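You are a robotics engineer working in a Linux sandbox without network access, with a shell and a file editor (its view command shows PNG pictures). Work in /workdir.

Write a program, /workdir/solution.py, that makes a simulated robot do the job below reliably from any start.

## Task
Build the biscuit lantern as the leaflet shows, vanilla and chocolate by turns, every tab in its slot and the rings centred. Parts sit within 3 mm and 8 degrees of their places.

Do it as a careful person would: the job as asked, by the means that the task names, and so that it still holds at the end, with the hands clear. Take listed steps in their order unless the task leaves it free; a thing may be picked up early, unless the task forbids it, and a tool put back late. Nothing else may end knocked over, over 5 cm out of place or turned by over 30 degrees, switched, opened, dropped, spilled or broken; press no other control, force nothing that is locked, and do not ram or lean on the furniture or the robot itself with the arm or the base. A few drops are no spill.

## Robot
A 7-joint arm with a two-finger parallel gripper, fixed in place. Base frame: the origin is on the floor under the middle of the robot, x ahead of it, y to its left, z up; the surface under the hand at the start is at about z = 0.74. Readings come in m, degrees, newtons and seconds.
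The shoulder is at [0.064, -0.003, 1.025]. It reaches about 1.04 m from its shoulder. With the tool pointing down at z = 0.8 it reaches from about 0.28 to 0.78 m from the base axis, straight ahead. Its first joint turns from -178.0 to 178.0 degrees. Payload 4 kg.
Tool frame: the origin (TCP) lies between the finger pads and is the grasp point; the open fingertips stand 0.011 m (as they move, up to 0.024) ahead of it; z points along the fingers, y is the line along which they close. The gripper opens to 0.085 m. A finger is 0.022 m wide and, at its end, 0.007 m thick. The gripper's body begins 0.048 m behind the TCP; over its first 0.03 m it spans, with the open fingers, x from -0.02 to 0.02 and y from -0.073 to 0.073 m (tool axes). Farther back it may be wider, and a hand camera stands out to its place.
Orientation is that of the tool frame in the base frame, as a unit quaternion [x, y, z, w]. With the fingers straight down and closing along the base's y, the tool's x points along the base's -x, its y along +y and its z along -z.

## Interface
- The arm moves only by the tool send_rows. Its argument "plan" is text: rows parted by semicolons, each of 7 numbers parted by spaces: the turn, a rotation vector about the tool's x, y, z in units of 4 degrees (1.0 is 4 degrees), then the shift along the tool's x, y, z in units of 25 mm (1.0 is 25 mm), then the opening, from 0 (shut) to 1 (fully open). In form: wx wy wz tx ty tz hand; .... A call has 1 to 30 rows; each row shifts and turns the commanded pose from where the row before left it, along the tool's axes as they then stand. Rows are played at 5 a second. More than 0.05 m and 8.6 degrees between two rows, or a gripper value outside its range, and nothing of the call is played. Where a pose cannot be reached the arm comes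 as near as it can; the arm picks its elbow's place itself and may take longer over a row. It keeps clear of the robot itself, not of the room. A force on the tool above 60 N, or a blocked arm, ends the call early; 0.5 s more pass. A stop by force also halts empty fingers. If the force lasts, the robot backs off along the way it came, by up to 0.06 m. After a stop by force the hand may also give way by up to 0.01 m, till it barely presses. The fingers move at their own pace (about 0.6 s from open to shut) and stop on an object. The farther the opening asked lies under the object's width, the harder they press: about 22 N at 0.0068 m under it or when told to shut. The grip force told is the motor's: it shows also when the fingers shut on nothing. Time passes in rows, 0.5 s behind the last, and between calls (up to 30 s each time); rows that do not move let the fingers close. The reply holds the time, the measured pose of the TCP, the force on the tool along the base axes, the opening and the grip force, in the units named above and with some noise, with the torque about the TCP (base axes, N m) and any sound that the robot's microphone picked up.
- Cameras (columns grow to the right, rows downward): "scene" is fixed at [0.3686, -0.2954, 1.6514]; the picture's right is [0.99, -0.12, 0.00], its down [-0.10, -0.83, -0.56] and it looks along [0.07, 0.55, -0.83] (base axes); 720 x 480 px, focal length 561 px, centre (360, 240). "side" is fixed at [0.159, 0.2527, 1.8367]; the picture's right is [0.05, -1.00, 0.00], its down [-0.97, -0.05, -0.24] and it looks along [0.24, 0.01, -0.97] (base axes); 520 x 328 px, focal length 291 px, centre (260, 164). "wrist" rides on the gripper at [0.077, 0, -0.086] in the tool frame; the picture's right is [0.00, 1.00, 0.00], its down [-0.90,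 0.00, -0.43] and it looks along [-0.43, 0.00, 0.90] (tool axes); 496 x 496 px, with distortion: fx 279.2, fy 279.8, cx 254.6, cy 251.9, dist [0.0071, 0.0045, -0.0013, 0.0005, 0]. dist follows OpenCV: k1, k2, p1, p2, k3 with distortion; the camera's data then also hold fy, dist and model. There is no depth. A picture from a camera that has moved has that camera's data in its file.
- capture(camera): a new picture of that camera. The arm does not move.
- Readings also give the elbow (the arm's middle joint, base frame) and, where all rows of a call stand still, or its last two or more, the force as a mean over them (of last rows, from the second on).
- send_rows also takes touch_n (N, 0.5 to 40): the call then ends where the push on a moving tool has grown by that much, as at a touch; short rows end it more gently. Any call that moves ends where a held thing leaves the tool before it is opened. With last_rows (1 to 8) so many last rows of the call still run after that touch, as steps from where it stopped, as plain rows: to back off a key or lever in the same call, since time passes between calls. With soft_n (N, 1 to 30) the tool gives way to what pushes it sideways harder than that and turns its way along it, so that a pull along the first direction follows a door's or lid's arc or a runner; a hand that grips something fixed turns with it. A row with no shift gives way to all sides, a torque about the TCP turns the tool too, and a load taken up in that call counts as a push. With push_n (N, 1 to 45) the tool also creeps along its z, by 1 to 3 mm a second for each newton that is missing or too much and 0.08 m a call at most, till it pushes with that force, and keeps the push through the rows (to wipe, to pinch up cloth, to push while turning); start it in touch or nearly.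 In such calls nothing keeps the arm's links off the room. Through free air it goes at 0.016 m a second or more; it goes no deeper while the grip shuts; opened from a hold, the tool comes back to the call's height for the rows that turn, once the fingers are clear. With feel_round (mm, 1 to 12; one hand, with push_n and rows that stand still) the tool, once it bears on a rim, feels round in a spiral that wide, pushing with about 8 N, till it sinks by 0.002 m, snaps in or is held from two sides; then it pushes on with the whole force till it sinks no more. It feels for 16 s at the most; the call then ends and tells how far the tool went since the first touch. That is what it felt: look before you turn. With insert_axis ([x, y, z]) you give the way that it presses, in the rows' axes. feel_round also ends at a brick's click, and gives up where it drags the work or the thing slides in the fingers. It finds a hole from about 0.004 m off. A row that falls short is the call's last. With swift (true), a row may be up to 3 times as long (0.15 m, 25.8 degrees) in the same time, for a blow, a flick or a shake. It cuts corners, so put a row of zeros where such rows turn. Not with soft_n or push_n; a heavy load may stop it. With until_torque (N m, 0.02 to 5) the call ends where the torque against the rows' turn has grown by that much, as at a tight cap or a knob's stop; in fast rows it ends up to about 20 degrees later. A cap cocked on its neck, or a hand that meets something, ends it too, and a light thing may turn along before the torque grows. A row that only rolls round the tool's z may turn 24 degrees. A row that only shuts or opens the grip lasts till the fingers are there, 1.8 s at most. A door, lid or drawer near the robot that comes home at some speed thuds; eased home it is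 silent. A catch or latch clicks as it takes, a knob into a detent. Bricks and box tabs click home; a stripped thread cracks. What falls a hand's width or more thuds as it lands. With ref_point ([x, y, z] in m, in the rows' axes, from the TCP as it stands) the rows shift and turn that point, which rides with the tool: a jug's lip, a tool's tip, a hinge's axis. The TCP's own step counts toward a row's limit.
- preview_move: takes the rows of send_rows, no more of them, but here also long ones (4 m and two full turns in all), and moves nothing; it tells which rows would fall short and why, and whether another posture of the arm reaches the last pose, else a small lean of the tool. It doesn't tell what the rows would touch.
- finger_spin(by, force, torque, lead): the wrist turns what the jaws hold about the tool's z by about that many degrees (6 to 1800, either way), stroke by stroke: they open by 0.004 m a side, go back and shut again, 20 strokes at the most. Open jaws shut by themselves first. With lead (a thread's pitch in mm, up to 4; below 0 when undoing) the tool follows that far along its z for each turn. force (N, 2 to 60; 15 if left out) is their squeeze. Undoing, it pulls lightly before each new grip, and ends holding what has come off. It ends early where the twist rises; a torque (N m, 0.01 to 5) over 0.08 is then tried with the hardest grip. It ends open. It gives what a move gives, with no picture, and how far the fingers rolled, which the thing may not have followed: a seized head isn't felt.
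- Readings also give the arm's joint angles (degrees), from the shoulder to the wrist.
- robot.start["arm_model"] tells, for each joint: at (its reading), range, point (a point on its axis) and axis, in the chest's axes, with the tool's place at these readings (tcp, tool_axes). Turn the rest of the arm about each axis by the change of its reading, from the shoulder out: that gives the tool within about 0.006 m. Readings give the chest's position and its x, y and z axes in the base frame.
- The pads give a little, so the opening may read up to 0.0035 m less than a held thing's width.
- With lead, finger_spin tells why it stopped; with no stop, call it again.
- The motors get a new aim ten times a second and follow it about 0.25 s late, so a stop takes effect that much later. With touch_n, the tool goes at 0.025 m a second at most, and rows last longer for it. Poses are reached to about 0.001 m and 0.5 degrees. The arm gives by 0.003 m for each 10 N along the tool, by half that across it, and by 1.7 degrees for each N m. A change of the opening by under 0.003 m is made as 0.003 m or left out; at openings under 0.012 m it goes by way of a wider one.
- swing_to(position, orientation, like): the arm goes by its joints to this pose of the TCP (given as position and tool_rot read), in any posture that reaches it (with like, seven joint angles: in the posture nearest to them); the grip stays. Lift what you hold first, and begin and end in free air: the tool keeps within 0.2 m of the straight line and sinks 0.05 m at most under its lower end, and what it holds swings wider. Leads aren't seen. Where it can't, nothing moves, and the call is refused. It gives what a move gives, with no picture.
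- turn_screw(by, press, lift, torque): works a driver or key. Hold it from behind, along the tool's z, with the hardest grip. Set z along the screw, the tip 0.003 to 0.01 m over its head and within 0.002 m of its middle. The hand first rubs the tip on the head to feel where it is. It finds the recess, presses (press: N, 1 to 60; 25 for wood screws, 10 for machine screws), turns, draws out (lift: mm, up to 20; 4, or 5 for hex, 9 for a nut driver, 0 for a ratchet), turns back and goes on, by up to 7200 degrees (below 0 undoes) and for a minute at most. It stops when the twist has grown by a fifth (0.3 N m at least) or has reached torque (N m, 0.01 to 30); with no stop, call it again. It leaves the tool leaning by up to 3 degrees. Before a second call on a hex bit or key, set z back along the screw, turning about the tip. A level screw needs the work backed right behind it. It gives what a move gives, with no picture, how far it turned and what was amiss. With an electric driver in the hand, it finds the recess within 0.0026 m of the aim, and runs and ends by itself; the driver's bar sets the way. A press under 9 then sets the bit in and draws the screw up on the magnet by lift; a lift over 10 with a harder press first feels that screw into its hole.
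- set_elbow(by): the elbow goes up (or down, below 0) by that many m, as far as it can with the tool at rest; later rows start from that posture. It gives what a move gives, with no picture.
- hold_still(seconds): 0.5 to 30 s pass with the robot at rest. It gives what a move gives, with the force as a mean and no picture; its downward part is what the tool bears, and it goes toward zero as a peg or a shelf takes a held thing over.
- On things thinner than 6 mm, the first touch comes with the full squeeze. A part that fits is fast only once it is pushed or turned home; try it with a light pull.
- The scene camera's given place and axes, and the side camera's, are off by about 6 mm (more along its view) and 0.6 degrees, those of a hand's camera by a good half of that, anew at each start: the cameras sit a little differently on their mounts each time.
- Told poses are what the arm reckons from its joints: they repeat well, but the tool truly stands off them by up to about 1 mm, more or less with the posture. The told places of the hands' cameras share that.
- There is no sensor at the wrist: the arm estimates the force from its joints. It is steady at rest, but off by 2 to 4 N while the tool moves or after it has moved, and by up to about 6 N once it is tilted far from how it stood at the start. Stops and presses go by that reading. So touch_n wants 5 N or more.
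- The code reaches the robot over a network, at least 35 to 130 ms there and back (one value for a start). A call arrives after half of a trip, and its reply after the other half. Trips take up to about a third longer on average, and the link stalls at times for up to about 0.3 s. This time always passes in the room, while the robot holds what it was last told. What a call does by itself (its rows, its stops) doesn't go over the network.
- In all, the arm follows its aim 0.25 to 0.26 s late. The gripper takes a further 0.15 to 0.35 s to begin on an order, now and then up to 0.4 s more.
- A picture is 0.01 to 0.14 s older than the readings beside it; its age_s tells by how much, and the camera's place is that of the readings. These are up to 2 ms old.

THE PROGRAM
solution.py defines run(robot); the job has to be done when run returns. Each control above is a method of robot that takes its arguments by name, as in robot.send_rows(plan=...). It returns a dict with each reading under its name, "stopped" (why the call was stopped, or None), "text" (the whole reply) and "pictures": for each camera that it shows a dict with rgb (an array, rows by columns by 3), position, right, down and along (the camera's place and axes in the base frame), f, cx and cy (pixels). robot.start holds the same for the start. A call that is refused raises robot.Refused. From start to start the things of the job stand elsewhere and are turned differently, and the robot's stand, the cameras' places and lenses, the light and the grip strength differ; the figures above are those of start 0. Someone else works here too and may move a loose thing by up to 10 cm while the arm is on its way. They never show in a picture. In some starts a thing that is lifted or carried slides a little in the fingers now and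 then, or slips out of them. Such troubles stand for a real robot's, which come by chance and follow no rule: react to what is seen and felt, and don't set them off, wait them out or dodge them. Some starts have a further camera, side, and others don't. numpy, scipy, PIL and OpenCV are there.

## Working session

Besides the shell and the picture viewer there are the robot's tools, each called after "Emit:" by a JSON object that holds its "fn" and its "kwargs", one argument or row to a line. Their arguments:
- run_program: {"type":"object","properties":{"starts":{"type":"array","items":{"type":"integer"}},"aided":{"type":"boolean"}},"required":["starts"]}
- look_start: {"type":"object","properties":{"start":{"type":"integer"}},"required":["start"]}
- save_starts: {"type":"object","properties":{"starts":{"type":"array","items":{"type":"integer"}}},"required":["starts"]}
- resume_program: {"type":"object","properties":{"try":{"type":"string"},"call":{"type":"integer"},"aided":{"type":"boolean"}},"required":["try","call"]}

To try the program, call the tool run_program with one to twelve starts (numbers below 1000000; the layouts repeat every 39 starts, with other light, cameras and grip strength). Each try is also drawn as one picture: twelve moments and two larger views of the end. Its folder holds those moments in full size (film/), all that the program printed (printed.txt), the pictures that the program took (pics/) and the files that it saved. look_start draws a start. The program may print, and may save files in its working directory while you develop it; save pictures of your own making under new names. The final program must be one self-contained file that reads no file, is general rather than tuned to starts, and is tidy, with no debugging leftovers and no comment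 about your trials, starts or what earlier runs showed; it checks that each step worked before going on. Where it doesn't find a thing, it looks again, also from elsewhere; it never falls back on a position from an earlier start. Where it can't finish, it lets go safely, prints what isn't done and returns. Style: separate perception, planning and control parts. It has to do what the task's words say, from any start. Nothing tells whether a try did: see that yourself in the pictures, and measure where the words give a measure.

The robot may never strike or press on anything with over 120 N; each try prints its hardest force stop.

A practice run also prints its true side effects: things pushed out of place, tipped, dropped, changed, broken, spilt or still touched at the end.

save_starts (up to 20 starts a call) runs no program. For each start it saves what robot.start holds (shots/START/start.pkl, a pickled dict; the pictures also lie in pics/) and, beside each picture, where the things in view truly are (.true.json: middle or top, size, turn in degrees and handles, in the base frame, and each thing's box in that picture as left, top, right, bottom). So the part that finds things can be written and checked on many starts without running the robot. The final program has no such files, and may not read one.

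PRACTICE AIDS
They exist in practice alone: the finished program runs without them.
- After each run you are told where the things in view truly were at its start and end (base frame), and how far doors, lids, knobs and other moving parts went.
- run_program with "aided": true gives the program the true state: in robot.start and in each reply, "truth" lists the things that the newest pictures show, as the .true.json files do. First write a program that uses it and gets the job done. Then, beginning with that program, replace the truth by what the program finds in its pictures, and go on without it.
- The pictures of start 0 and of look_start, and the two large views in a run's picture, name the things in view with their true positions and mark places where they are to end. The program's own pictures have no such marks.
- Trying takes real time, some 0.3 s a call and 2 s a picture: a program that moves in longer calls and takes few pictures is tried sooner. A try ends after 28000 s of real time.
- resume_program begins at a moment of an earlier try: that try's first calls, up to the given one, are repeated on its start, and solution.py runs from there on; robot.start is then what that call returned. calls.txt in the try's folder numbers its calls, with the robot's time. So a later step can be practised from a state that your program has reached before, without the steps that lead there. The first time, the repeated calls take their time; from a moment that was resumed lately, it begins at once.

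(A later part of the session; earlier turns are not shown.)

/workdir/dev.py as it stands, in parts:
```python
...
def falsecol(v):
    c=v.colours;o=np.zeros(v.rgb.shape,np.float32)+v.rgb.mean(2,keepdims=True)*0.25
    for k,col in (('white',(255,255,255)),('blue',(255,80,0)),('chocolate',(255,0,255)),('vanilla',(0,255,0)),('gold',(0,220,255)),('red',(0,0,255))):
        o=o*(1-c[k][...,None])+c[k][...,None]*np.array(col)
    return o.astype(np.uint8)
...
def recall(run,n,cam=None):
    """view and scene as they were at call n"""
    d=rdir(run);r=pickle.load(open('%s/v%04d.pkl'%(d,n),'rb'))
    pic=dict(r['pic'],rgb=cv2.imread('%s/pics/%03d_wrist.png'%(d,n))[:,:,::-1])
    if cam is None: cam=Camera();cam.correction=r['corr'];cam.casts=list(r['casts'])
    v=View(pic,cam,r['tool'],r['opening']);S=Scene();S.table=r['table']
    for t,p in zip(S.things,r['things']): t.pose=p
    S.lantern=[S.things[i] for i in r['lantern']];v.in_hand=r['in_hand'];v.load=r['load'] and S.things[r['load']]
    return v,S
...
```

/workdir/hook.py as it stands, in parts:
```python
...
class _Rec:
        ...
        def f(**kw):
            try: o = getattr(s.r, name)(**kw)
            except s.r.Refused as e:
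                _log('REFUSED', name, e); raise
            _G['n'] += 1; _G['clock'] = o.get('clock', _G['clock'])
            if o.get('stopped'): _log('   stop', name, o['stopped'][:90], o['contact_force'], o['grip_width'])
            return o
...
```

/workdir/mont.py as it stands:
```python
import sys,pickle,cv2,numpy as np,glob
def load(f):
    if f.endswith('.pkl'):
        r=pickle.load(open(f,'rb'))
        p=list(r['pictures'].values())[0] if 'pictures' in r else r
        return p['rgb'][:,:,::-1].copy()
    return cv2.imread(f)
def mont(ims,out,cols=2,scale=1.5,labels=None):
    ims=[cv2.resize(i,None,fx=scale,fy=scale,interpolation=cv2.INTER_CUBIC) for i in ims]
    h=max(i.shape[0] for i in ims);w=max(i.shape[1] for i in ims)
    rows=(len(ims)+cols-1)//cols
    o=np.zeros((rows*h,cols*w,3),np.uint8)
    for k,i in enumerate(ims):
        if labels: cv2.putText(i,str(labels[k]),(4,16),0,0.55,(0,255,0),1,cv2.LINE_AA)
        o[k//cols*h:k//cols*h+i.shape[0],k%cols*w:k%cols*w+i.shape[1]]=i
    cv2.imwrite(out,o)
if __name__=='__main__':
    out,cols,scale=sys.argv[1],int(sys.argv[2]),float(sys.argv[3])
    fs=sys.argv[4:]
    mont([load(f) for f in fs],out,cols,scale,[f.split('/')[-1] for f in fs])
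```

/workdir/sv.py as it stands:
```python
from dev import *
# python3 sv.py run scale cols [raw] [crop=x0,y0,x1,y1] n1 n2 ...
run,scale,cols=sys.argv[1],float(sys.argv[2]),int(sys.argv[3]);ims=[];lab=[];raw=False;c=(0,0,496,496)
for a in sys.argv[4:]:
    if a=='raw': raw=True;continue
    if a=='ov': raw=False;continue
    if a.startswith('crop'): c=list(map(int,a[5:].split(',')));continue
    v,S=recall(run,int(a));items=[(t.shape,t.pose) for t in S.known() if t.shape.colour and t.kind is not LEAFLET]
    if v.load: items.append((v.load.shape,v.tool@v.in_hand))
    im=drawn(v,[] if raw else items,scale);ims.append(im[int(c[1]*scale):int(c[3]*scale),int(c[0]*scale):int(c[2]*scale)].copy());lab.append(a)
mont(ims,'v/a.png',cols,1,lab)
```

```bash
cd /workdir; cat src/f_planning.py src/g_control.py
```

```text
# ======================================================================================================================
# Planning
# ======================================================================================================================

NEVER = float("inf")
HOVER = 42 * MM


def backed(tool, length):
    return tool @ shift(z=-length)


def pointing_down(position, yaw, tilt=0.0):
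    """The tool at this position with its fingers down and its camera looking towards `yaw`."""
    return frame(position) @ turn(z=yaw) @ turn(y=180 - tilt)


def cheapest(options, bound, rest):
    """The option with the least bound + rest, and that sum. The rest, which is never negative, is slow to reckon."""
    best, least = None, NEVER
    for cost, option in sorted(((bound(option), option) for option in options), key=lambda pair: pair[0]):
        if cost >= least:
            break
        cost += rest(option)
        if cost < least:
            best, least = option, cost
    return best, least


class Kinematics:
    """The arm's postures, with the elbow straight above the line from shoulder to wrist."""

    EASY = np.array([[-150, 150], [-90, 90], [-1, 1], [36, 128], [-70, 70], [28, 100], [-125, 125]])
    LIMIT = np.array([[-172, 172], [-115, 115], [-2, 2], [14, 142], [-125, 125], [10, 113], [-163, 163]])

    def __init__(self, start):
        model = start["arm_model"]
        points = np.array(model["point"])
        shoulder = np.r_[points[0, :2], points[1, 2]]
        self.upper, self.fore, self.hand = np.linalg.norm(np.diff([shoulder, points[3], points[5], model["tcp"]], axis=0), axis=1)
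        self.shoulder = shoulder + start["chest position"]

    def posture(self, tool):
        reach = tool[:3, 3] - self.hand * tool[:3, 2] - self.shoulder
        elbow = np.arccos(np.clip((reach @ reach - self.upper ** 2 - self.fore ** 2) / (2 * self.upper * self.fore), -1, 1))
        pan = np.arctan2(reach[1], reach[0])
        lift = np.arctan2(np.hypot(*reach[:2]), reach[2])
        lift -= np.arctan2(self.fore * np.sin(elbow), self.upper + self.fore * np.cos(elbow))
        wrist = (turn(z=np.degrees(pan)) @ turn(y=np.degrees(lift + elbow)))[:3, :3].T @ tool[:3, :3]
        return np.degrees([pan, lift, 0, elbow, -np.arctan2(wrist[1, 2], wrist[0, 2]), np.arccos(np.clip(wrist[2, 2], -1, 1)),
                           np.arctan2(wrist[2, 1], wrist[2, 0])])

    def tool(self, angles):
        upper = frame(self.shoulder) @ turn(z=angles[0]) @ turn(y=angles[1]) @ shift(z=self.upper) @ turn(z=-angles[2])
        fore = upper @ turn(y=angles[3]) @ shift(z=self.fore) @ turn(z=-angles[4])
        return fore @ turn(y=angles[5]) @ shift(z=self.hand) @ turn(z=180 - angles[6])

    def strain(self, *tools):
        """How near the worst of these poses takes the joints to their limits: 0 when all are at ease."""
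        angles = np.array([self.posture(tool) for tool in tools])
        excess = ((angles[..., None] - self.EASY) / (self.LIMIT - self.EASY)).max(-1).clip(0).max(0)
        return NEVER if excess.max() > 1 else 3 * float(excess @ excess)

    def around(self, azimuth, radius, height):
        return np.r_[(self.shoulder + radius * heading(azimuth))[:2], height]

    def azimuth(self, point):
        return bearing(point - self.shoulder)


class Seat:
    """Where a part is to go: a pose on a host, and the things by which the camera finds that pose."""

    def __init__(self, kind, host, local, landmarks=()):
        self.kind = kind
        self.host = host
        self.local = local
        self.landmarks = [host, *landmarks]
        self.part = None

    @property
    def pose(self):
        return self.host.pose @ self.local


class Move:
    """A way to take a part to a seat: the grip, and which of the part's like turns it is taken and set down in."""

    def __init__(self, part, seat, grip, taken, set_down, cost):
        self.part = part
        self.seat = seat
        self.grip = grip
        self.taken = taken
        self.set_down = set_down
        self.cost = cost

    @property
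    def pick(self):
        return self.part.pose @ self.taken @ self.grip.tool

    @property
    def goal(self):
        return self.seat.pose @ self.set_down


class Planner:
    """Chooses grips, routes and viewpoints that the arm can reach and that keep the hand clear of the known things."""

    def __init__(self, scene, kinematics, eye):
        self.scene = scene
        self.kinematics = kinematics
        self.eye = eye

    def room(self, points, floor, *but):
        return min(self.scene.gaps(points, *but).min(), points[:, 2].min() - floor)

    def crowding(self, tool, opening, floor, part, least=0.8 * MM):
        """The cost of the hand's nearness to other things, at this pose and on the straight way there."""
        points = hand_points(opening)
        room = self.room(carry(tool, points), floor, part)
        if room > least:
            above = [self.room(carry(backed(tool, length), points[::3]), floor, part) for length in (HOVER / 2, HOVER)]
            room = min(room, *above)
        return NEVER if room < least else 4 * max(0.0, 1 - room / (6 * MM)) ** 2 + max(0.0, 1 - room / (15 * MM))

    def hidden(self, tool, points, *but):
        """The share of the points that the known things hide from the hand's camera."""
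        eye, hidden = carry(tool, self.eye), np.zeros(len(points), bool)
        for thing in self.scene.known(*but):
            if np.linalg.norm(thing.middle - points[0]) < thing.shape.radius + 0.1:
                back = inverse(thing.pose)
                hidden |= thing.shape.hides(carry(back, eye), carry(back, points))
        return hidden.mean()

    # Grips

    def take(self, part, grip, failed):
        """The best like turn in which to take the part with this grip, and its cost."""
        floor = np.clip(part.foot - 0.5 * MM, self.scene.table, self.scene.table + TRAY_HEIGHT)

        def tool(alike):
            return part.pose @ alike @ grip.tool

        def bound(alike):
            pose = tool(alike)
            lean = 180 - tilt_of(pose)
            again = sum(4 * abs(pose[:3, 1] @ other[:3, 1]) ** 8 * (pose[:3, 2] @ other[:3, 2]) ** 8 for other in failed)
            return NEVER if lean > 62 else lean / 50 + again + self.kinematics.strain(pose, backed(pose, HOVER), raised(pose, HOVER))

        return cheapest(part.kind.alike, bound, lambda alike: self.crowding(tool(alike), grip.approach_opening, floor, part))

    def set_down(self, part, seat, held, opening, least=0.8 * MM):
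        """The best like turn in which to seat the part, with the tool at `held` in the part's axes, and its cost."""
        rise = self.entry(part, seat.pose)

        def bound(alike):
            pose = seat.pose @ alike @ held
            return (180 - tilt_of(pose)) / 25 + self.kinematics.strain(pose, backed(pose, HOVER), raised(pose, rise))

        def rest(alike):
            pose = seat.pose @ alike @ held
            cost = self.crowding(pose, opening, self.scene.table, part, least)
            lift = part.kind.depth + 3 * MM
            points = carry(raised(seat.pose, lift), part.shape.corners)
            return cost if cost == NEVER else cost + 3 * self.hidden(raised(pose, lift), points, part)

        return cheapest(part.kind.alike, bound, rest)

    def move(self, part, seat, failed=()):
        """The best way to take the part straight to the seat, or None. `failed` lists tool poses that did not work."""
        best = None
        for grip in sorted(part.kind.grips, key=lambda grip: grip.cost + (180 - tilt_of(grip.tool)) / 25):
            limit = NEVER if best is None else best.cost
            if grip.cost + (180 - tilt_of(grip.tool)) / 25 >= limit:
                break
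            taken, cost = self.take(part, grip, failed)
            if grip.cost + cost < limit:
                set_down, more = self.set_down(part, seat, grip.tool, grip.release_opening)
                if grip.cost + cost + more < limit:
                    best = Move(part, seat, grip, taken, set_down, grip.cost + cost + more)
        return best

    def detour(self, part, seat, failed):
        """The best move of the part to an empty socket from which another grip takes it to the seat, or None."""
        scene, lying, moves = self.scene, part.pose, []
        stands = [scene.holder] if part.kind is FINIAL else scene.sockets if part in scene.racked else []
        for stand in stands:
            if all(other.pose is None or distance(other.pose, stand.pose) > 20 * MM for other in scene.parts):
                for yaw in (0, 45, 90, 135) if part.kind is FINIAL else (0,):
                    first = self.move(part, Seat(part.kind, stand, turn(z=yaw)), failed)
                    if first:
                        part.pose = first.goal
                        second = self.move(part, seat)
                        part.pose = lying
                        moves += [(first.cost + second.cost, first)] if second else []
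        return min(moves, key=lambda pair: pair[0], default=(0, None))[1]

    def entry(self, part, goal):
        """How far above its goal a part is clear of everything, so that it can come straight down from there."""
        points = carry(goal, part.shape.skin[::3])
        rises = np.arange(part.kind.depth + 25 * MM, 0.14, 5 * MM)
        return next((rise for rise in rises if self.scene.gaps(points + rise * UP, part).min() > 14 * MM), rises[-1])

    # Routes

    def perch(self, tool, height):
        """A pose that far above the given one, drawn in and leaning where the arm would not reach otherwise."""
        outward = heading(self.kinematics.azimuth(tool[:3, 3]))
        poses = [nudged(tool, np.r_[height * UP - pull * outward, lean * np.cross(outward, UP)])
                 for pull, lean in ((0, 0), (0.01, 6), (0.02, 12), (0.04, 18), (0.08, 24))]
        return next((pose for pose in poses if self.kinematics.strain(pose) < 5), None)

    def free(self, start, end, points, but):
        """Whether a swing between two postures keeps the points (tool axes) clear, and high over what is not known."""
        ends = [self.kinematics.tool(angles) for angles in (start, end)]
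        count = int(max(distance(*ends) / (12 * MM), np.abs(end - start).max() / 4)) + 2
        rooms = [self.scene.gaps(carry(tool, points), *but).min() for tool in ends]
        lows = [carry(tool, points)[:, 2].min() for tool in ends]
        for share in np.linspace(0, 1, count)[1:-1]:
            tool = self.kinematics.tool(start + share * (end - start))
            moved = carry(tool, points)
            gone = np.array([distance(tool, other) for other in ends])
            if moved[:, 2].min() < min(self.scene.table + 0.09, *(lows + 0.3 * gone - 3 * MM)):
                return False
            if self.scene.gaps(moved, *but).min() < min(16 * MM, *(np.minimum(rooms, 0.7 * np.array(rooms)) + 0.08 * gone - MM)):
                return False
        return True

    def route(self, angles, goal, opening, load=None, in_hand=None):
        """The poses through which to swing to the goal, as low as is clear; None if there is no way."""
        points = hand_points(round(opening, 3))[::5]
        if load:
            points = np.vstack([points, carry(in_hand, load.shape.skin[::4])])
        heights = (0, 0.03, 0.06, 0.09, 0.13, 0.18, 0.24)
        ups = [(h, self.perch(self.kinematics.tool(angles), h)) for h in heights[1:]]
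        downs = [(h, self.perch(goal, h)) for h in heights[1:]]
        ups = [(0, None, angles)] + [(h + 0.05, pose, self.kinematics.posture(pose)) for h, pose in ups if pose is not None]
        end = self.kinematics.posture(goal)
        downs = [(0, None, end)] + [(h + 0.05, pose, self.kinematics.posture(pose)) for h, pose in downs if pose is not None]
        free = functools.cache(lambda a, b: a == b or self.free(np.array(a), np.array(b), points, [load]))
        for up, down in sorted(itertools.product(ups, downs), key=lambda pair: pair[0][0] + pair[1][0]):
            first, second, third, last = map(tuple, (angles, up[2], down[2], end))
            if free(first, second) and free(third, last) and free(second, third):
                return [pose for pose in (up[1], down[1], goal) if pose is not None]
        return None

    # Viewpoints

    def open_air(self, tool, opening):
        room = self.room(carry(tool, hand_points(round(opening, 3))[::4]), self.scene.table + 0.04)
        return NEVER if room < 15 * MM else 2 * max(0.0, 1 - room / (30 * MM))

    def fan(self, azimuth, spread_):
        """High poses from which the camera sees the table on both sides of this azimuth, going there and back."""
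        azimuths = np.clip(azimuth + np.arange(-spread_, spread_ + 1, 27), -165, 165)
        stops = [(a, a + 90) for a in azimuths - 4] + [(a, a - 90) for a in azimuths[::-1] + 4]
        return [pointing_down(self.kinematics.around(a, 0.52, self.scene.table + 0.32), yaw) for a, yaw in stops]

    def viewpoints(self, target, depth, tilts, angles, opening, *but):
        """One pose for each tilt from which the camera sees the target, each from another side."""
        chosen = []
        for tilt in tilts:
            def bound(tool):
                sight = unit(carry(tool, self.eye) - target)
                alike = sum(5 * np.exp(-(angle_between(sight, carry(other, self.eye) - target) / 22) ** 2)
                            + 2 * np.exp(-(angle_between(tool[:3, 0], other[:3, 0]) / 60) ** 2) for other in chosen)
                return self.kinematics.strain(tool) + alike + np.abs(self.kinematics.posture(tool) - angles).max() / 150

            options = [pointing_down(target, yaw, tilt) @ shift(-30 * MM, 0, -depth - more)
                       for yaw in range(0, 360, 20) for more in (0, 0.05, 0.1)]
            tool, _ = cheapest(options, lambda tool: bound(tool) + 25 * np.linalg.norm(tool[:3, 3] - target),
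                               lambda tool: self.open_air(tool, opening) + 4 * self.hidden(tool, target[None], *but))
            if tool is not None:
                chosen.append(tool)
                angles = self.kinematics.posture(tool)
        return chosen

    def lookout(self, pick, opening):
        """A pose behind and beside a grip from which to look at the part before coming near."""
        options = [(pick @ shift(ahead, aside, -back), 40 * abs(back - 0.09) + 20 * abs(abs(aside) - 0.045) + 20 * abs(ahead))
                   for back in (0.06, 0.09, 0.12) for aside in (-0.045, 0.045, -0.02, 0.02, 0) for ahead in (0, 0.03, -0.03)]
        best, _ = cheapest(options, lambda option: option[1] + self.kinematics.strain(option[0]) / 2,
                           lambda option: self.open_air(option[0], opening))
        return backed(pick, HOVER) if best is None else best[0]


# ======================================================================================================================
# Control
# ======================================================================================================================

class Mishap(Exception):
    """A step did not work; another attempt may."""


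class Arm:
    """The robot's controls in terms of poses. `aim` is the commanded pose, from which rows count."""

    ROW_SHIFT = 25 * MM
    ROW_TURN = 4.0
    TOUCH = 6.0

    def __init__(self, robot):
        self.robot = robot
        self.camera = Camera()
        self._read(robot.start)
        self.aim = self.pose
        self.asked = min(self.opening, FULL_OPENING)

    def _read(self, reply):
        self.pose = frame(reply["position"], Rotation.from_quat(reply["tool_rot"]).as_matrix())
        self.angles = np.array(reply["joint angles"], float)
        self.opening = reply["grip_width"]
        self.stopped = reply["stopped"]

    def _rows(self, goal, step, turn_step=5.0):
        change = difference(goal, self.aim)
        count = int(max(np.linalg.norm(change[:3]) / step, np.linalg.norm(change[3:]) / turn_step)) + 1
        rows = []
        for _ in range(count):
            back = self.aim[:3, :3].T / count
            rows.append(np.r_[back @ change[3:] / self.ROW_TURN, back @ change[:3] / self.ROW_SHIFT])
            self.aim = nudged(self.aim, change / count)
        return rows

    def _send(self, rows, **options):
        """Plays rows, and tells whether they ran to their end."""
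        for first in range(0, len(rows), 30):
            plan = "; ".join(" ".join(f"{value:.5f}" for value in (*row, self.asked / FULL_OPENING))
                             for row in rows[first:first + 30])
            self._read(self.robot.send_rows(plan=plan, **options))
            if self.stopped:
                break
        self._check_aim()
        return not self.stopped

    def _check_aim(self):
        off = difference(self.pose, self.aim)
        if self.stopped or np.linalg.norm(off[:3]) > 2.5 * MM or np.linalg.norm(off[3:]) > 1.5:
            self.aim = self.pose

    def swing(self, goal, posture):
        """Goes to the goal by the joints. Tells whether it arrived."""
        try:
            self._read(self.robot.swing_to(position=goal[:3, 3].tolist(), like=posture.tolist(),
                                           orientation=Rotation.from_matrix(goal[:3, :3]).as_quat().tolist()))
        except self.robot.Refused:
            return False
        self.aim = goal
        self._check_aim()
        return not self.stopped

    def line(self, goal, step=15 * MM):
        """Goes straight to the goal. Tells whether it arrived."""
        return self._send(self._rows(goal, step) + [np.zeros(6)])

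    def feel(self, goal, slow, touch=TOUCH):
        """Goes straight to the goal, slowly over the last stretch, and stops at a touch. Tells whether it arrived."""
        way = difference(goal, self.aim)
        length = np.linalg.norm(way[:3])
        rows = self._rows(nudged(self.aim, way * (1 - slow / length)), 4.5 * MM) if length > slow + 2 * MM else []
        return self._send(rows + self._rows(goal, 1.6 * MM), touch_n=touch)

    def settle(self, goal, gauge, tolerance, aside):
        """Brings the tool to the goal so that the pose `gauge`, which it has there, is met within the tolerances.

        The motors ignore very small steps, so each correction is made on the way back from a short swerve `aside`.
        """
        held = inverse(goal) @ gauge
        self.line(goal)
        for _ in range(6):
            error = gauge[:3, 3] - (self.pose @ held)[:3, 3]
            if self.stopped or np.linalg.norm(error @ gauge[:3, :2] / tolerance) < 1:
                break
            self.aim = frame(self.aim[:3, 3] + 0.4 * (self.pose[:3, 3] - self.aim[:3, 3]), self.aim[:3, :3])
            target = frame(self.pose[:3, 3] + error, self.aim[:3, :3])
            self._send(self._rows(shift(*aside) @ target, 0.02) + self._rows(target, 0.02) + [np.zeros(6)])
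        return not self.stopped

    def grip(self, opening):
        self.asked = opening
        self._send([np.zeros(6)])

    def look(self):
        return View(self.robot.capture(camera="wrist")["pictures"]["wrist"], self.camera, self.pose, self.opening)

    def overviews(self):
        """New pictures from the fixed cameras."""
        names = [name for name in self.robot.start["pictures"] if name != "wrist"]
        return [View(self.robot.capture(camera=name)["pictures"][name]) for name in names]
```

```bash
cd /workdir; cat src/h_job.py
```

```text
# ======================================================================================================================
# The job
# ======================================================================================================================

ATTEMPTS = 9
PECKS = [(0, 0), (0, 1), (0, -1), (0, 0), (0.87, 0.5), (-0.87, -0.5), (0, 0), (-0.87, 0.5), (0.87, -0.5), (0, 2), (0, -2)]


class Failure(Exception):
    """The job cannot be finished."""


def leaflet_steps(scene):
    """The seats of the lantern, in the leaflet's order. The base's x axis points to the front."""
    base, (roof,) = scene.base, scene.loose(ROOF)
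    slots = [turn(z=60 * k) @ shift(SLOT_RADIUS * MM) @ turn(z=90) for k in range(6)]
    seats = [Seat(CANDLE, base, shift(z=-BASE_THICKNESS * MM))]
    seats += [Seat(WINDOWS[FLAVOURS[k % 2]], base, slots[k]) for k in (0, 2, 4, 1, 3, 5)]
    seats += [Seat(ROOF, base, shift(z=(WINDOW_HEIGHT + ROOF_THICKNESS) * MM))]
    seats += [Seat(kind, roof, shift(z=(k + 1) * RING_THICKNESS * MM)) for k, kind in enumerate(RINGS)]
    seats += [Seat(LEAVES[FLAVOURS[1 - k % 2]], roof, slots[k]) for k in range(6)]
    return seats + [Seat(FINIAL, scene.loose(RINGS[-1])[0], turn(z=90), [roof])]


class Builder:
    """Does the job step by step, and checks each step by sight and touch."""

    def __init__(self, robot):
        self.arm = Arm(robot)
        self.scene = Scene()
        self.kinematics = Kinematics(robot.start)
        eye = carry(inverse(self.arm.pose), robot.start["pictures"]["wrist"]["position"])
        self.planner = Planner(self.scene, self.kinematics, eye)
        self.seats = []
        self.move = None
        self.in_hand = None

    # Getting about

    def travel(self, goal):
        stops = self.planner.route(self.arm.angles, goal, self.arm.opening, self.move and self.move.part, self.in_hand)
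        if stops is None:
            raise Mishap("there is no clear way for the hand")
        for stop in stops:
            arrived = self.arm.swing(stop, self.kinematics.posture(stop))
            self.check_load()
            if not arrived and not self.arm.line(stop):
                self.check_load()
                raise Mishap("the arm was stopped on its way")

    def look_from(self, poses):
        views = []
        for pose in poses:
            self.travel(pose)
            views.append(self.arm.look())
        return views

    def look_at(self, target, depth, tilts, *but):
        return self.look_from(self.planner.viewpoints(target, depth, tilts, self.arm.angles, self.arm.opening, *but))

    # Finding things

    def sweep(self, azimuth, spread_):
        fan = self.planner.fan(azimuth, spread_)
        self.travel(fan[0])
        views = []
        for pose in fan:
            if not self.arm.swing(pose, self.kinematics.posture(pose)):
                self.travel(pose)
            views.append(self.arm.look())
        return views

    def survey(self):
        """Finds the base, the rack, the leaflet and the loose parts, and calibrates the hand's camera on the base."""
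        scene, arm, centre = self.scene, self.arm, self.kinematics.shoulder
        rough = Scene()
        seen = any(rough.find_base([view], centre, 0.8) for view in arm.overviews())
        azimuth = self.kinematics.azimuth((rough.base.pose if seen else arm.pose)[:3, 3])
        arm.line(raised(arm.aim, max(0.0, scene.table + 0.35 - arm.aim[2, 3])))
        arm.grip(FULL_OPENING)
        for width in (54, 108) if seen else (108,):
            views = self.sweep(azimuth, width)
            if scene.find_base(views, centre, 0.8) and scene.calibrate(arm.camera, views, False) and scene.find_rack(views):
                break
        else:
            raise Failure("the base and the rack were not found")
        scene.find_leaflet(views)
        close = self.look_at(scene.base.pose[:3, 3], 0.11, (25, -25, 25, -25, 0), *scene.lantern)
        if not scene.calibrate(arm.camera, views + close, True):
            scene.find_base(close, scene.base.middle, 0.15)
            if not scene.calibrate(arm.camera, close, True):
                raise Failure("the base could not be measured")
        scene.find_rack(views)
        scene.base.pose = scene.plate.pose = nearest_alike(BASE, scene.base.pose, scene.rack.pose @ turn(z=-90))
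        for part in scene.loose():
            if part not in scene.racked:
                scene.find(part, views, scene.base.middle, 0.52)

    def hunt(self, part, around, fallen):
        """Looks for a part near a point, then at its other leads, then all over the table."""
        scene, leads = self.scene, part.leads
        self.arm.grip(FULL_OPENING)
        part.pose = None
        for spot in [] if around is None else [around] + [lead[:3, 3] for lead in leads[:2]]:
            views = self.look_at(np.r_[spot[:2], scene.table + 0.02], 0.17, (0, 0, 15))
            if views and scene.find(part, views, spot, 0.2, fallen, SURE - 0.1):
                return
        views = self.sweep(self.kinematics.azimuth(scene.base.middle), 81)
        if not scene.find(part, views, scene.base.middle, 0.65, True):
            raise Mishap(f"the {part.kind.name} was not found")

    def find_lantern(self):
        """Looks for the lantern when it is not where it was."""
        around = self.scene.base.pose[:3, 3]
        views = self.look_at(around, 0.24, (0, 15), *self.scene.lantern)
        if not self.scene.find_base(views, around, 0.2):
            raise Mishap("the base is out of sight")

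    # Taking

    def choose(self, seat, failed):
        """The best move of any fitting part towards the seat: straight there, or to a socket to change the grip."""
        parts = self.scene.loose(seat.kind)
        for part in parts:
            if part.pose is None:
                self.hunt(part, None, True)
        moves = [move for part in parts if (move := self.planner.move(part, seat, failed))]
        if not moves:
            moves = [move for part in parts if (move := self.planner.detour(part, seat, failed))]
        if not moves:
            for part in parts:
                self.hunt(part, part.middle, True)
            raise Mishap(f"there is no way to take the {seat.kind.name}")
        return min(moves, key=lambda move: move.cost)

    def confirm(self, part):
        """Takes a picture and measures the part in it; gives up this attempt if it is not where it was thought."""
        before, view = part.pose, self.arm.look()
        if not self.scene.track(part, [view]):
            self.hunt(part, part.middle, True)
            raise Mishap(f"the {part.kind.name} was not where it was seen")
        change = difference(part.pose @ shift(*part.shape.middle), before @ shift(*part.shape.middle))
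        if np.linalg.norm(change[:3]) > 6 * MM or np.linalg.norm(change[3:]) > 14:
            raise Mishap(f"the {part.kind.name} has moved")
        return view

    def take(self, move, failed):
        arm, part = self.arm, move.part
        arm.grip(move.grip.approach_opening)
        self.travel(self.planner.lookout(move.pick, arm.opening))
        views = [self.confirm(part)]
        self.travel(backed(move.pick, HOVER))
        views.append(self.confirm(part))
        part.pose = self.scene.refine(part, part.pose, views, spread(2, 2, 4, 5))[0]
        hover = backed(move.pick, HOVER)
        arm.settle(hover, hover, (1.5 * MM, 0.6 * MM), 4 * MM * hover[:3, 1])
        arm.feel(move.pick, 6 * MM)
        short = (move.pick[:3, 3] - arm.pose[:3, 3]) @ move.pick[:3, 2]
        if short < 3 * MM:
            if arm.stopped:
                arm.line(backed(arm.aim, 1.5 * MM))
            arm.grip(0.0)
        if short >= 3 * MM or not -4.5 * MM < arm.opening - move.grip.width < 2.5 * MM:
            failed.append(move.pick)
            arm.grip(move.grip.approach_opening)
            arm.line(hover)
            raise Mishap(f"the fingers did not get hold of the {part.kind.name}")
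        self.move, self.in_hand = move, inverse(move.grip.tool)
        self.origin = Seat(part.kind, Thing(part.kind, part.pose @ move.taken), np.eye(4))
        part.pose = None
        arm.line(raised(arm.aim, HOVER), 7 * MM)
        self.check_load()

    def check_load(self):
        """Makes sure that a held part is still in the fingers, and looks for it if not."""
        if self.move is None:
            return
        if self.arm.stopped:
            self.arm.grip(0.0)
        if self.arm.opening < self.move.grip.width * 0.8 - 2.5 * MM:
            part, last = self.move.part, carry(self.arm.pose @ self.in_hand, self.move.part.shape.middle)
            self.move = self.in_hand = None
            self.arm.line(raised(self.arm.aim, 30 * MM))
            part.leads = []
            self.hunt(part, last, True)
            raise Mishap(f"the {part.kind.name} slipped out of the fingers")

    # Setting down

    def tool_for(self, rise, offset=(0, 0)):
        return raised(self.move.goal @ shift(*offset), rise) @ inverse(self.in_hand)

    def sight(self):
        """Measures the held part and its seat in one picture, so that the camera's errors cancel."""
        move, view = self.move, self.arm.look()
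        in_hand, fit = self.scene.fit_held(move.part, self.in_hand, view)
        if fit.support > 0.4:
            self.in_hand = in_hand
        if not self.scene.follow(move.seat, [view], [(move.part.shape, self.in_hand)]) and move.seat.host in self.scene.lantern:
            self.find_lantern()
            return False
        return True

    def approach(self):
        """Carries the part to just above its seat."""
        move = self.move
        for _ in range(3):
            rise = self.planner.entry(move.part, move.seat.pose)
            self.travel(self.tool_for(rise))
            before = self.tool_for(0)
            seen = self.sight()
            change = difference(self.tool_for(0), before)
            if seen and np.linalg.norm(change[:3]) < 5 * MM and np.linalg.norm(change[3:]) < 5:
                self.arm.line(self.tool_for(rise))
                self.arm.feel(self.tool_for(move.part.kind.depth + 3 * MM), 0.0)
                self.check_load()
                return
            move.set_down, cost = self.planner.set_down(move.part, move.seat, inverse(self.in_hand), move.grip.release_opening, -MM)
            if cost == NEVER:
                break
        raise Mishap(f"the {move.part.kind.name} cannot be seated as it is held")

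    def insert(self):
        """Lowers the part gently into its seat; where it lands on a rim, lifts it and tries a little to one side."""
        arm, kind = self.arm, self.move.part.kind
        for count, peck in enumerate(PECKS):
            if peck == (0, 0) and not self.sight():
                return False
            offset = kind.play * peck
            above = self.tool_for(kind.depth + 3 * MM, offset)
            gauge = above @ self.in_hand
            outward = gauge[:3, 1] * np.sign(gauge[:3, 1] @ (gauge[:3, 3] - self.scene.base.middle) + MM)
            aside = 4 * MM * (outward if len(kind.alike) == 2 else np.array([1.0, 1.0, 0.0]))
            arm.settle(above, gauge, kind.play * 0.45, aside)
            self.check_load()
            arm.feel(raised(arm.aim, -kind.depth - 4.2 * MM), 0.03, Arm.TOUCH + count // 3)
            self.check_load()
            left = (arm.pose @ self.in_hand)[2, 3] - self.move.goal[2, 3]
            if left < (min(3 * MM, kind.depth * 0.45) if kind.depth else 4 * MM):
                return True
            arm.line(raised(arm.aim, kind.depth + 3 * MM - left), 5 * MM)
            self.check_load()
        return False

    def let_go(self):
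        move, arm = self.move, self.arm
        move.part.pose = arm.pose @ self.in_hand
        self.move = self.in_hand = None
        arm.grip(move.grip.release_opening)
        arm.line(backed(arm.aim, HOVER), 8 * MM)

    def put_back(self):
        """Returns a held part to where it was taken from, or else sets it down as low as it goes."""
        move = self.move
        move.seat, move.set_down = self.origin, np.eye(4)
        try:
            self.travel(self.tool_for(HOVER))
        except Mishap:
            if self.move is None:
                return
        self.arm.feel(raised(self.arm.aim, self.origin.pose[2, 3] - MM - (self.arm.pose @ self.in_hand)[2, 3]), 20 * MM)
        self.let_go()

    def inspect(self, part, seat):
        """Whether the part sits in its seat, by a picture from where the hand is or else by two more."""
        views = [self.arm.look()]
        self.scene.follow(seat, views)
        if self.scene.seated(part, seat, views):
            return True
        self.arm.grip(FULL_OPENING)
        views = self.look_at(carry(seat.pose, part.shape.middle), 0.1, (0, 20), part)
        return self.scene.follow(seat, views) and self.scene.seated(part, seat, views)

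    # The steps

    def fill(self, seat):
        failed = []
        for _ in range(ATTEMPTS):
            try:
                move = self.choose(seat, failed)
                self.take(move, failed)
                self.approach()
                if not self.insert():
                    raise Mishap(f"the {seat.kind.name} does not go into its seat")
                self.let_go()
                if move.seat is seat and self.inspect(move.part, seat):
                    seat.part = move.part
                    self.scene.lantern.append(move.part)
                    return
            except Mishap as mishap:
                print(f"Trying again: {mishap}.")
                if self.move:
                    self.put_back()
        raise Failure(f"the {seat.kind.name} could not be put in its place")

    def review(self, seats, depth):
        """Looks at filled seats from two sides, and frees those whose part is not in place."""
        self.arm.grip(FULL_OPENING)
        middle = np.mean([carry(seat.pose, seat.kind.shape.middle) for seat in seats], 0)
        views = self.look_at(middle, depth, (0, 0), *self.scene.lantern)
        if not self.scene.follow(seats[0], views):
            self.find_lantern()
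        for seat in seats:
            if not self.scene.seated(seat.part, seat, views) and not self.inspect(seat.part, seat):
                self.scene.lantern.remove(seat.part)
                seat.part = None
        return all(seat.part for seat in seats)

    def centre_roof(self, roof, windows):
        """Sets the roof's seat where its slots best meet the windows' upper tabs as they truly stand."""
        top, back = (0, 0, WINDOW_HEIGHT * MM), inverse(self.scene.base.pose)
        errors = [seat.local[:3, 1] * (seat.local[:3, 1] @ (carry(back @ seat.part.pose, top) - carry(seat.local, top)))
                  for seat in windows]
        roof.local = shift(*(2 * np.mean(errors, 0)[:2]), roof.local[2, 3])

    def complete(self, seats, depth):
        for _ in range(3):
            for seat in seats:
                if seat.part is None:
                    self.fill(seat)
            if self.review(seats, depth):
                return
        raise Failure("parts do not stay in their places")

    def build(self):
        self.survey()
        self.seats = leaflet_steps(self.scene)
        self.complete(self.seats[:7], 0.11)
        self.centre_roof(self.seats[7], self.seats[1:7])
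        self.fill(self.seats[7])
        self.complete(self.seats[8:], 0.11)

    def withdraw(self):
        """Lets go of anything held and takes the hand clear of the work."""
        if self.move:
            self.put_back()
        self.arm.line(raised(self.arm.aim, 20 * MM))


def run(robot):
    builder = Builder(robot)
    try:
        builder.build()
    except (Failure, Mishap, robot.Refused) as trouble:
        missing = [seat.kind.name for seat in builder.seats if seat.part is None]
        print(f"Not done: {trouble}. Not in place: {', '.join(missing) or 'all parts'}.")
    builder.withdraw()
```

```bash
cd /workdir; export OMP_NUM_THREADS=1; python3 - <<'E'
import re
s=open('dev.py').read()
s=s.replace("""    pic=dict(r['pic'],rgb=cv2.imread('%s/pics/%03d_wrist.png'%(d,n))[:,:,::-1])
""","""    k=sorted(glob.glob(d+'/v*.pkl')).index('%s/v%04d.pkl'%(d,n))
    fs=sorted(glob.glob(d+'/pics/*_wrist.png'),key=lambda f:int(f.split('/')[-1].split('_')[0]))
    fs=fs[len(fs)-len(glob.glob(d+'/v*.pkl')):] if r.get('jpg') is None else None
    pic=dict(r['pic'],rgb=(cv2.imread(fs[k]) if fs else cv2.imdecode(r['jpg'],1))[:,:,::-1])
""")
open('dev.py','w').write(s)
E
ls runs/012_start4/v*.pkl | wc -l; ls runs/012_start4/pics/*_wrist.png | wc -l; ls runs/012_start4/pics | head -8; sed 's/np.float64//g;s/np.float32//g' runs/012_start4/log.txt | cut -c1-200 | head -90; df -h /workdir | tail -1
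```

```text
95
96
000_scene.json
000_scene.png
000_side.json
000_side.png
000_wrist.json
000_wrist.png
001_scene.json
001_scene.png
  2     0  base True [469.8  82.  754.9] y-59.6 t0.0 [(0.79, 0.94), (0.19, 0.43), (0.17, 0.52)]
 25    43  base True [469.5 100.1 764.4] y-120.2 t0.0 [(0.69, 0.71), (0.2, 0.41), (0.14, 0.25)]
 25    43  calib True [ 0.2  0.6 -1.4  0.2 -0.2  0.2] [469.4  99.8 764. ] y-120.0 t0.0
 25    43  rack True [ 455.9 -170.7  739.7] y-88.9 t0.0
 29    59  route [(0.906), (0.876)] 0.0s
 36    85  calib True [ 1.3  0.6 -1.4  0.2 -0.3  0.1] [469.6  99.9 763.4] y-120.0 t0.0
 36    85  rack True [ 455.8 -170.6  739.5] y-88.9 t0.0
 36    85  find roof [367.1 356.7 763.8] y-62.4 t0.0 [(0.6, 0.86)] 0.8s
 36    85  find finial [ 286.5 -135.1  767.1] y-23.7 t0.0 [(0.67, 0.79)] 1.5s
 36    85  find candle [304.3 -71.4 753.3] y48.2 t32.4 [(0.4, 0.31), (0.48, 0.53), (0.46, 0.72)] 4.3s
 36    85  find largest ring [536.2 308.3 760.1] y-51.8 t0.0 [(0.74, 0.89), (0.38, 0.39), (0.27, 0.34)] 1.4s
 36    85  find large ring [614.1 429.1 759.8] y-151.5 t0.0 [(0.28, 0.36), (0.6, 0.72), (0.35, 0.41)] 2.3s
 36    85  find middle ring [440.8 491.6 760.4] y108.7 t0.0 [(0.71, 0.91), (0.43, 0.46), (0.24, 0.29)] 1.9s
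 36    85  find small ring [329.9 495.4 760.1] y-154.9 t0.0 [(0.42, 0.37), (0.61, 0.73), (0.23, 0.35)] 2.3s
 36    85  find smallest ring [517.  395.3 760.6] y-66.8 t0.0 [(0.5, 0.54), (0.59, 0.86), (0.16, 0.54)] 1.8s
 36    85 ==== STEP 0 candle
 36    85 CHOOSE candle [304.3 -71.4 753.3] y48.2 t32.4 w37 cost 2.9 lean 26/8 [115 -10  50  36] [112 -15  31  95]  7.1s
 39   114  track True [(0.62, 0.65), (0.61, 0.65), (0.61, 0.64)] [-1.6 -4.   1.  -6.6  8.7  2.1] 0.5s
 41   116  track True [(0.6, 0.66), (0.6, 0.67), (0.57, 0.68)] [ 1.5 -3.9 -0.1 -9.1 -2.9  3.8] 0.5s
 42   118  settle [-0.6  0.1 -0.1 -0.2  0.1  0.2]
 43   122  feel True [-0.3 -0.  -0.3] 
 44   124  shut 37.5
 45   126  route [(0.92), (0.828)] 0.2s
 48   132  held 0.63 [ 2.4  0.4  0.3 -0.7  8.3  0. ] 0.3s
 48   132  follow True 0.95 [ 0.   0.1 -0.3  0.  -0.  -0. ] 0.0s
 50   140  held 0.60 [-0.8  0.4  0.1 -0.4 -0.4 -0. ] 0.3s
 50   140  follow True 0.91 [ 0.2 -0.5 -0.3  0.  -0.  -0. ] 0.0s
 52   143  feel True [ 0.2 -0.3 -0.2] left 14.8
 53   143  held 0.60 [-0.1  0.1 -0.2 -0.2  0.1 -0. ] 0.3s
 53   143  follow True 0.89 [ 0.   0.   0.3  0.  -0.   0. ] 0.0s
 54   145  settle [ 0.3  0.1 -0.  -0.  -0.1 -0. ]
 55   147  feel True [0.4 0.1 2.7] left 1.5
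 58   151  follow True 0.93 [-0.2  0.1  0.1  0.  -0.   0. ] 0.0s
 58   151  seated candle True 0.66 [ 0.5 -1.6  0.   0.   0.   0. ]
 58   151 ==== STEP 1 vanilla window
 58   151 CHOOSE vanilla window [552.9 -83.7 761.5] y-88.9 t0.0 w7 cost 0.0 lean 0/0 [ 92   0  49 100] [116   0  37  74]  0.3s
 61   161  track True [(0.61, 0.87)] [ 0.7  0.5 -2.2 -0.  -0.   0.6] 0.1s
 63   162  track True [(0.56, 0.87), (0.64, 0.94), (0.59, 0.88)] [-3.3 -0.1  4.8 -0.3 91.1 -1.2] 0.3s
 63   162 >> Trying again: the vanilla window has moved.
 63   162 CHOOSE vanilla window [ 554.5 -168.7  761.5] y-88.9 t0.0 w7 cost 0.0 lean 0/0 [ 87   0  52 109] [116   0  37  74]  0.2s
 66   165  track True [(0.58, 0.82), (0.59, 0.64), (0.58, 0.76)] [ 0.7  0.4 -2.3 -0.  -0.   0.7] 0.7s
 68   167  track True [(0.48, 0.91), (0.61, 0.83), (0.55, 0.93)] [ -85.7    0.6   68.8   -1.2 -179.5    0.5] 0.7s
 68   167 >> Trying again: the vanilla window has moved.
 68   167 CHOOSE vanilla window [ 556.2 -253.7  761.5] y-88.9 t0.0 w7 cost 0.0 lean 0/0 [ 78   0  56 118] [116   0  37  74]  0.2s
 71   170  track True [(0.59, 0.87), (0.59, 0.76), (0.58, 0.84)] [ 0.8  0.5 -1.9 -0.  -0.   0.7] 0.7s
 73   172  track True [(0.5, 0.88), (0.63, 0.85), (0.61, 0.81)] [-84.1   0.4  67.9 179.7  -1.1  -0.2] 0.6s
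 73   172 >> Trying again: the vanilla window has moved.
 80   190  find vanilla window None [(0.35, 0.4), (0.37, 0.36), (0.36, 0.36)] 2.9s
 96   220  swing True [96.2 29.4 -4.3 64.8  2.2 85.7 88.5] [98.77 29.37  0.   64.79  0.   85.84 90.  ]
109   233  find vanilla window [ 556.1 -253.6  761.4] y90.6 t0.0 [(0.53, 0.77), (0.53, 0.78), (0.53, 0.77)] 18.0s
116   268  find vanilla window [553.3 -83.7 761.7] y-88.9 t0.0 [(0.62, 0.81), (0.62, 0.82), (0.62, 0.82)] 3.1s
123   289  find vanilla window [ 554.8 -168.9  760.7] y-88.0 t0.0 [(0.59, 0.76), (0.59, 0.76), (0.54, 0.67)] 1.6s
123   289 >> Trying again: there is no way to take the vanilla window.
123   289 CHOOSE vanilla window [ 556.1 -253.6  761.4] y90.6 t0.0 w7 cost 0.0 lean 0/0 [ 78   0  56 -62] [116   0  37  74]  0.1s
126   302  track True [(0.66, 0.83)] [ 1.1  0.5 -2.6  0.   0.   0.7] 0.0s
128   304  track True [(0.65, 0.85)] [ 1.8 -1.1 -3.9 -0.  -0.   0.1] 0.0s
129   305  settle [ 0.1 -0.2  0.4 -0.1  0.1 -0.2]
130   308  feel True [-0.1  0.5  0.3] 
131   310  shut 5.3
132   312  route [(0.974), (0.942), (0.882)] 0.4s
136   323  held 0.81 [ 1.2  0.4  0.6 -0.5  8.  -0.2] 0.3s
136   323  follow True 0.90 [ 0.3  0.3 -0.2 -0.   0.  -0. ] 0.0s
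138   332  held 0.93 [-3.1  0.8  8.5 -0.4  0.4 -0.5] 0.3s
138   332  follow True 0.92 [-0.6  0.2 -0.2 -0.  -0.   0. ] 0.0s
140   333  held 0.89 [ 0.4  0.1  0.4  0.1  0.1 -0. ] 0.0s
140   333  follow True 0.91 [ 0.1 -0.2 -0.3 -0.  -0.   0. ] 0.0s
142   336  feel True [-0.3  0.5 -0.3] left 13.6
143   336  held 0.91 [-0.3 -0.  -0.1 -0.  -0.1  0. ] 0.0s
143   336  follow True 0.92 [ 0.   0.2  0.1 -0.  -0.   0. ] 0.0s
145   339  settle [-0.4  0.2 -0.4 -0.   0.1 -0. ]
146   341  feel True [0.4 0.9 0.6] left -0.5
149   344  follow True 0.92 [ 0.  -0.2 -0.  -0.  -0.  -0. ] 0.0s
149   344  seated vanilla window True 0.94 [ 0.4  0.3  0.7  0.   0.1 -0.4]
149   344 ==== STEP 2 vanilla window
149   344 CHOOSE vanilla window [ 554.8 -168.9  760.7] y-88.0 t0.0 w7 cost 0.0 lean 0/0 [ 87   0  52 110] [104   0  43  22]  0.1s
152   357  track True [(0.59, 0.84), (0.58, 0.8), (0.55, 0.77)] [ 0.8  0.3 -1.6 -0.  -0.  -0.2] 0.4s
154   358  track True [(0.53, 0.9), (0.61, 0.96), (0.6, 0.9)] [ 66.8  -0.7   0.7  -1.4 -87.3   1. ] 0.4s
154   358 >> Trying again: the vanilla window has moved.
154   358 CHOOSE vanilla window [553.3 -83.7 761.7] y-88.9 t0.0 w7 cost 0.0 lean 0/0 [ 91   0  49 100] [104   0  43  22]  0.2s
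157   361  track True [(0.61, 0.84)] [ 0.6  0.1 -1.9 -0.   0.   0.7] 0.0s
159   363  track True [(0.57, 0.91), (0.6, 0.88), (0.6, 0.88)] [   8.5   -0.6   71.4   -1.  -176.4    0.2] 0.4s
159   363 >> Trying again: the vanilla window has moved.
166   380  find vanilla window [553.4 -83.6 761.6] y-88.8 t0.0 [(0.63, 0.82), (0.63, 0.83), (0.59, 0.84)] 5.7s
173   403  find vanilla window [ 554.8 -169.1  760.6] y91.7 t0.0 [(0.6, 0.75), (0.6, 0.75), (0.6, 0.75)] 1.5s
173   403 >> Trying again: there is no way to take the vanilla window.
173   403 CHOOSE vanilla window [553.4 -83.6 761.6] y-88.8 t0.0 w7 cost 0.0 lean 0/0 [ 91   0  49 100] [104   0  43  22]  0.1s
176   408  track True [(0.62, 0.87)] [ 1.1  0.1 -2.3  0.   0.   0.5] 0.0s
178   409  track True [(0.56, 0.9), (0.61, 0.85), (0.6, 0.89)] [  10.3   -0.7   69.8   -0.7 -176.     0.1] 0.3s
178   409 >> Trying again: the vanilla window has moved.
178   409 CHOOSE vanilla window [ 554.8 -169.1  760.6] y91.7 t0.0 w7 cost 0.0 lean 0/0 [ 87   0  52 -69] [104   0  43  22]  0.0s
/dev/vda        252G  1.9G   80G   3% /
```

```bash
cd /workdir; export OMP_NUM_THREADS=1; sed 's/np.float64//g;s/np.float32//g' runs/012_start4/log.txt | cut -c1-200 | sed -n '91,160p'; python3 sv.py 012 0.94 3 126 128 136 138 143 149 && echo ok
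```

```text
181   420  track True [(0.69, 0.83)] [ 1.5  0.7 -1.7  0.   0.  -0.3] 0.0s
183   422  track True [(0.66, 0.87)] [ 1.5 -0.8 -2.4 -0.  -0.  -0.1] 0.0s
184   423  settle [-0.   0.  -0.3  0.1 -0.1 -0.2]
185   426  feel True [-0.4 -0.4 -0.3] 
186   427  shut 5.3
187   430  route [(1.016), (0.881)] 0.2s
190   437  held 0.87 [-15.5  -0.5   9.3   0.5  -3.7  -0.3] 0.3s
190   437  follow True 0.95 [-0.3 -0.2  0.6 -0.  -0.   0.1] 0.0s
192   438  held 0.84 [-1.  -0.1 -0.   0.1 -0.4 -0. ] 0.0s
192   438  follow True 0.95 [-0.3  0.  -0.1 -0.  -0.  -0.1] 0.0s
194   441  feel True [-0.1 -0.3 -0.2] left 13.8
195   441  held 0.84 [ 0.1 -0.   0.1 -0.1  0.1 -0.1] 0.0s
195   441  follow True 0.96 [ 0.1 -0.1  0.2 -0.  -0.   0. ] 0.0s
201   448  settle [ 0.1  0.2 -0.   0.3 -0.1  0.1]
202   451  feel True [0.4 0.  1. ] left -0.2
205   454  follow True 0.95 [ 0.   0.3 -0.  -0.  -0.  -0. ] 0.0s
205   454  seated vanilla window False 0.30 [-0.  -0.4 -0.2  0.1 -0.1 -0.6]
210   463  follow True 0.92 [-0.1 -0.3 -0.1 -0.   0.  -0.1] 0.0s
210   463  seated vanilla window False 0.21 [-0.3  0.4  0.8  0.1 -0.1  0.5]
210   463 CHOOSE vanilla window [493.2  58.3 763.9] y30.5 t0.0 w7 cost 0.0 lean 0/0 [104   0  43  22] [104   0  43  22]  0.0s
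213   469  track True [(0.15, 0.33), (0.68, 0.87), (0.6, 0.64)] [-19.5 -54.  -21.2 -68.8 -58.8  39.5] 0.3s
213   469 >> Trying again: the vanilla window has moved.
220   494  find vanilla window [552.8 -84.  761. ] y91.1 t0.0 [(0.6, 0.81), (0.6, 0.81), (0.6, 0.81)] 4.0s
227   512  find vanilla window [504.9   5.  748.5] y96.7 t89.9 [(0.67, 0.84), (0.68, 0.84), (0.68, 0.84)] 1.4s
227   512 >> Trying again: there is no way to take the vanilla window.
227   512 CHOOSE vanilla window [552.8 -84.  761. ] y91.1 t0.0 w7 cost 0.0 lean 0/0 [ 92   0  49 -79] [104   0  43  22]  0.0s
230   518  track True [(0.68, 0.82)] [ 1.2  0.4 -1.8  0.   0.   0.4] 0.0s
232   520  track True [(0.69, 0.86)] [ 1.8 -0.8 -4.4 -0.  -0.  -0.2] 0.0s
233   521  settle [-0.  -0.  -0.2  0.  -0.  -0.2]
234   524  feel True [ 0.2 -0.1  0.2] 
235   526  shut 5.6
236   528  route [(0.942), (0.882)] 0.1s
239   535  held 0.77 [-0.8  0.1 -0.5  0.1 -0.2  0. ] 0.0s
239   535  follow True 0.95 [-0.2  0.1  0.1 -0.  -0.   0.1] 0.0s
241   538  feel True [ 0.4  0.1 -0.3] left 13.7
242   538  held 0.85 [-10.9  -0.8   7.7   0.3  -2.   -0.3] 0.3s
242   538  follow True 0.95 [ 0.5  0.1  0.2 -0.  -0.   0. ] 0.0s
244   541  settle [ 0.4 -0.  -0.1 -0.1  0.  -0. ]
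245   543    stop send_rows stopped in row 10: the force on the tool changed by as much as was asked; the commanded po [0.1, -1.0, 0.5] 0.0056
245   543  feel False [-0.5 -0.6  3.7] left 2.5
246   544  shut 5.6
249   547  follow True 0.95 [-0.3  0.1 -0.  -0.  -0.  -0. ] 0.0s
249   547  seated vanilla window False 0.28 [ 0.5  0.4 -0.2  0.1 -0.   1. ]
254   556  follow True 0.90 [ 0.  -0.2 -0.1  0.   0.  -0.1] 0.0s
254   556  seated vanilla window False 0.22 [ 0.1  0.2 -0.1  0.1 -0.   0.5]
254   556 CHOOSE vanilla window [493.5  58.4 763.1] y30.5 t0.0 w7 cost 0.0 lean 0/0 [104   0  43  22] [104   0  43  22]  0.1s
257   562  track False [(0.01, 0.3), (0.4, 0.66), (0.4, 0.61)] [0. 0. 0. 0. 0. 0.] 0.4s
264   586  find vanilla window [448.8 -66.1 740.8] y-141.6 t80.2 [(0.29, 0.34), (0.54, 0.71), (0.46, 0.76)] 3.7s
264   586 >> Trying again: the vanilla window was not where it was seen.
264   586 >> Not done: the vanilla window could not be put in its place. Not in place: vanilla window, vanilla window, chocolate window, chocolate window, chocolate window, roof, largest ring, large r
265   591 END real 559 cpu 91
ok
```

View /workdir/v/a.png

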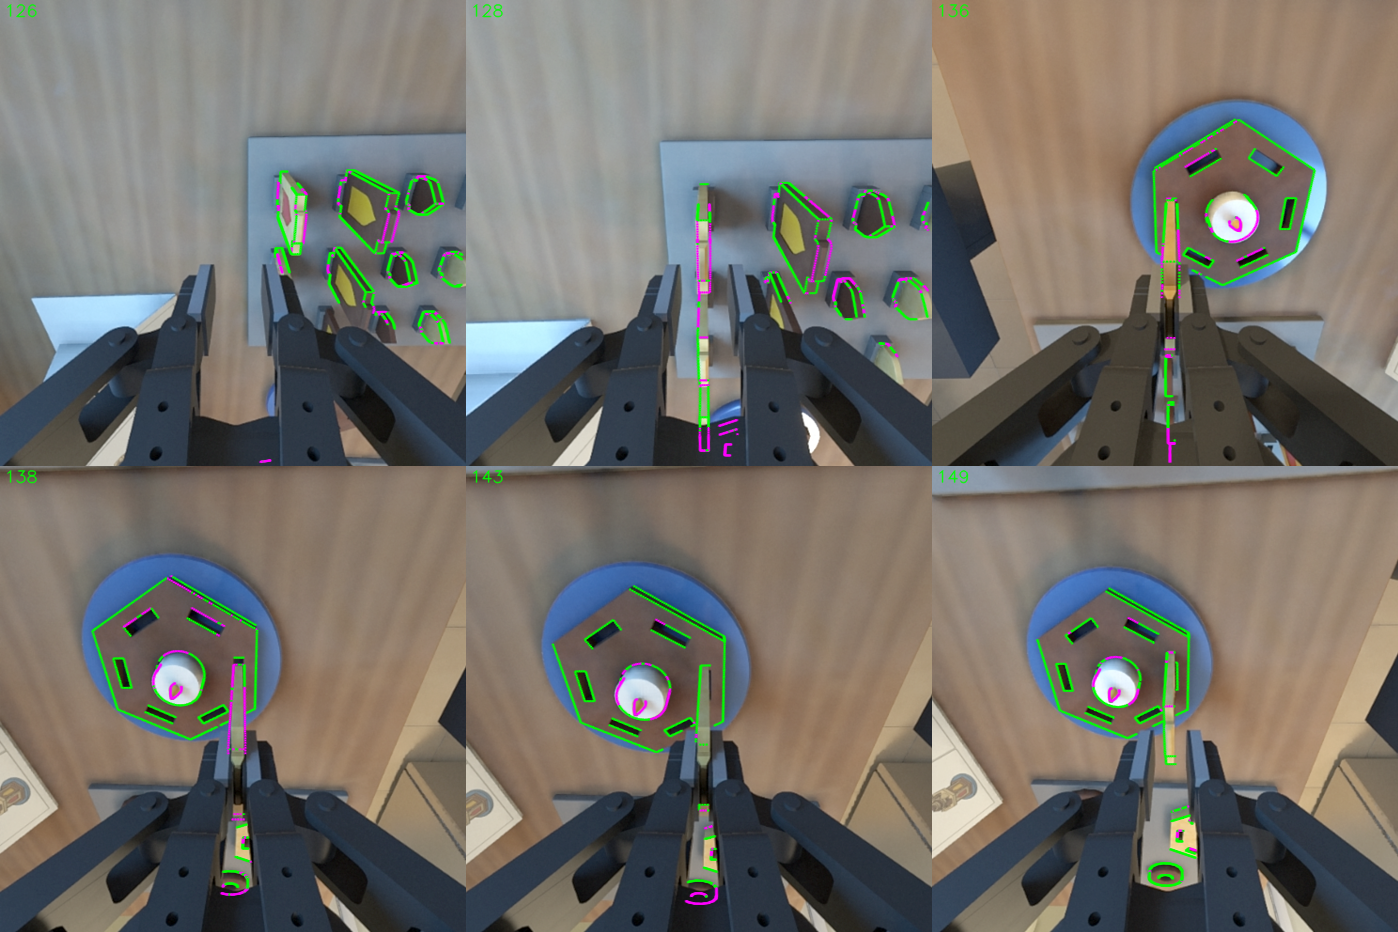

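```bash
cd /workdir; export OMP_NUM_THREADS=1; python3 sv.py 012 2.2 8 raw crop=215,130,295,420 136 138 143 190 195 239 242 249 && echo ok
```

```text
ok
```

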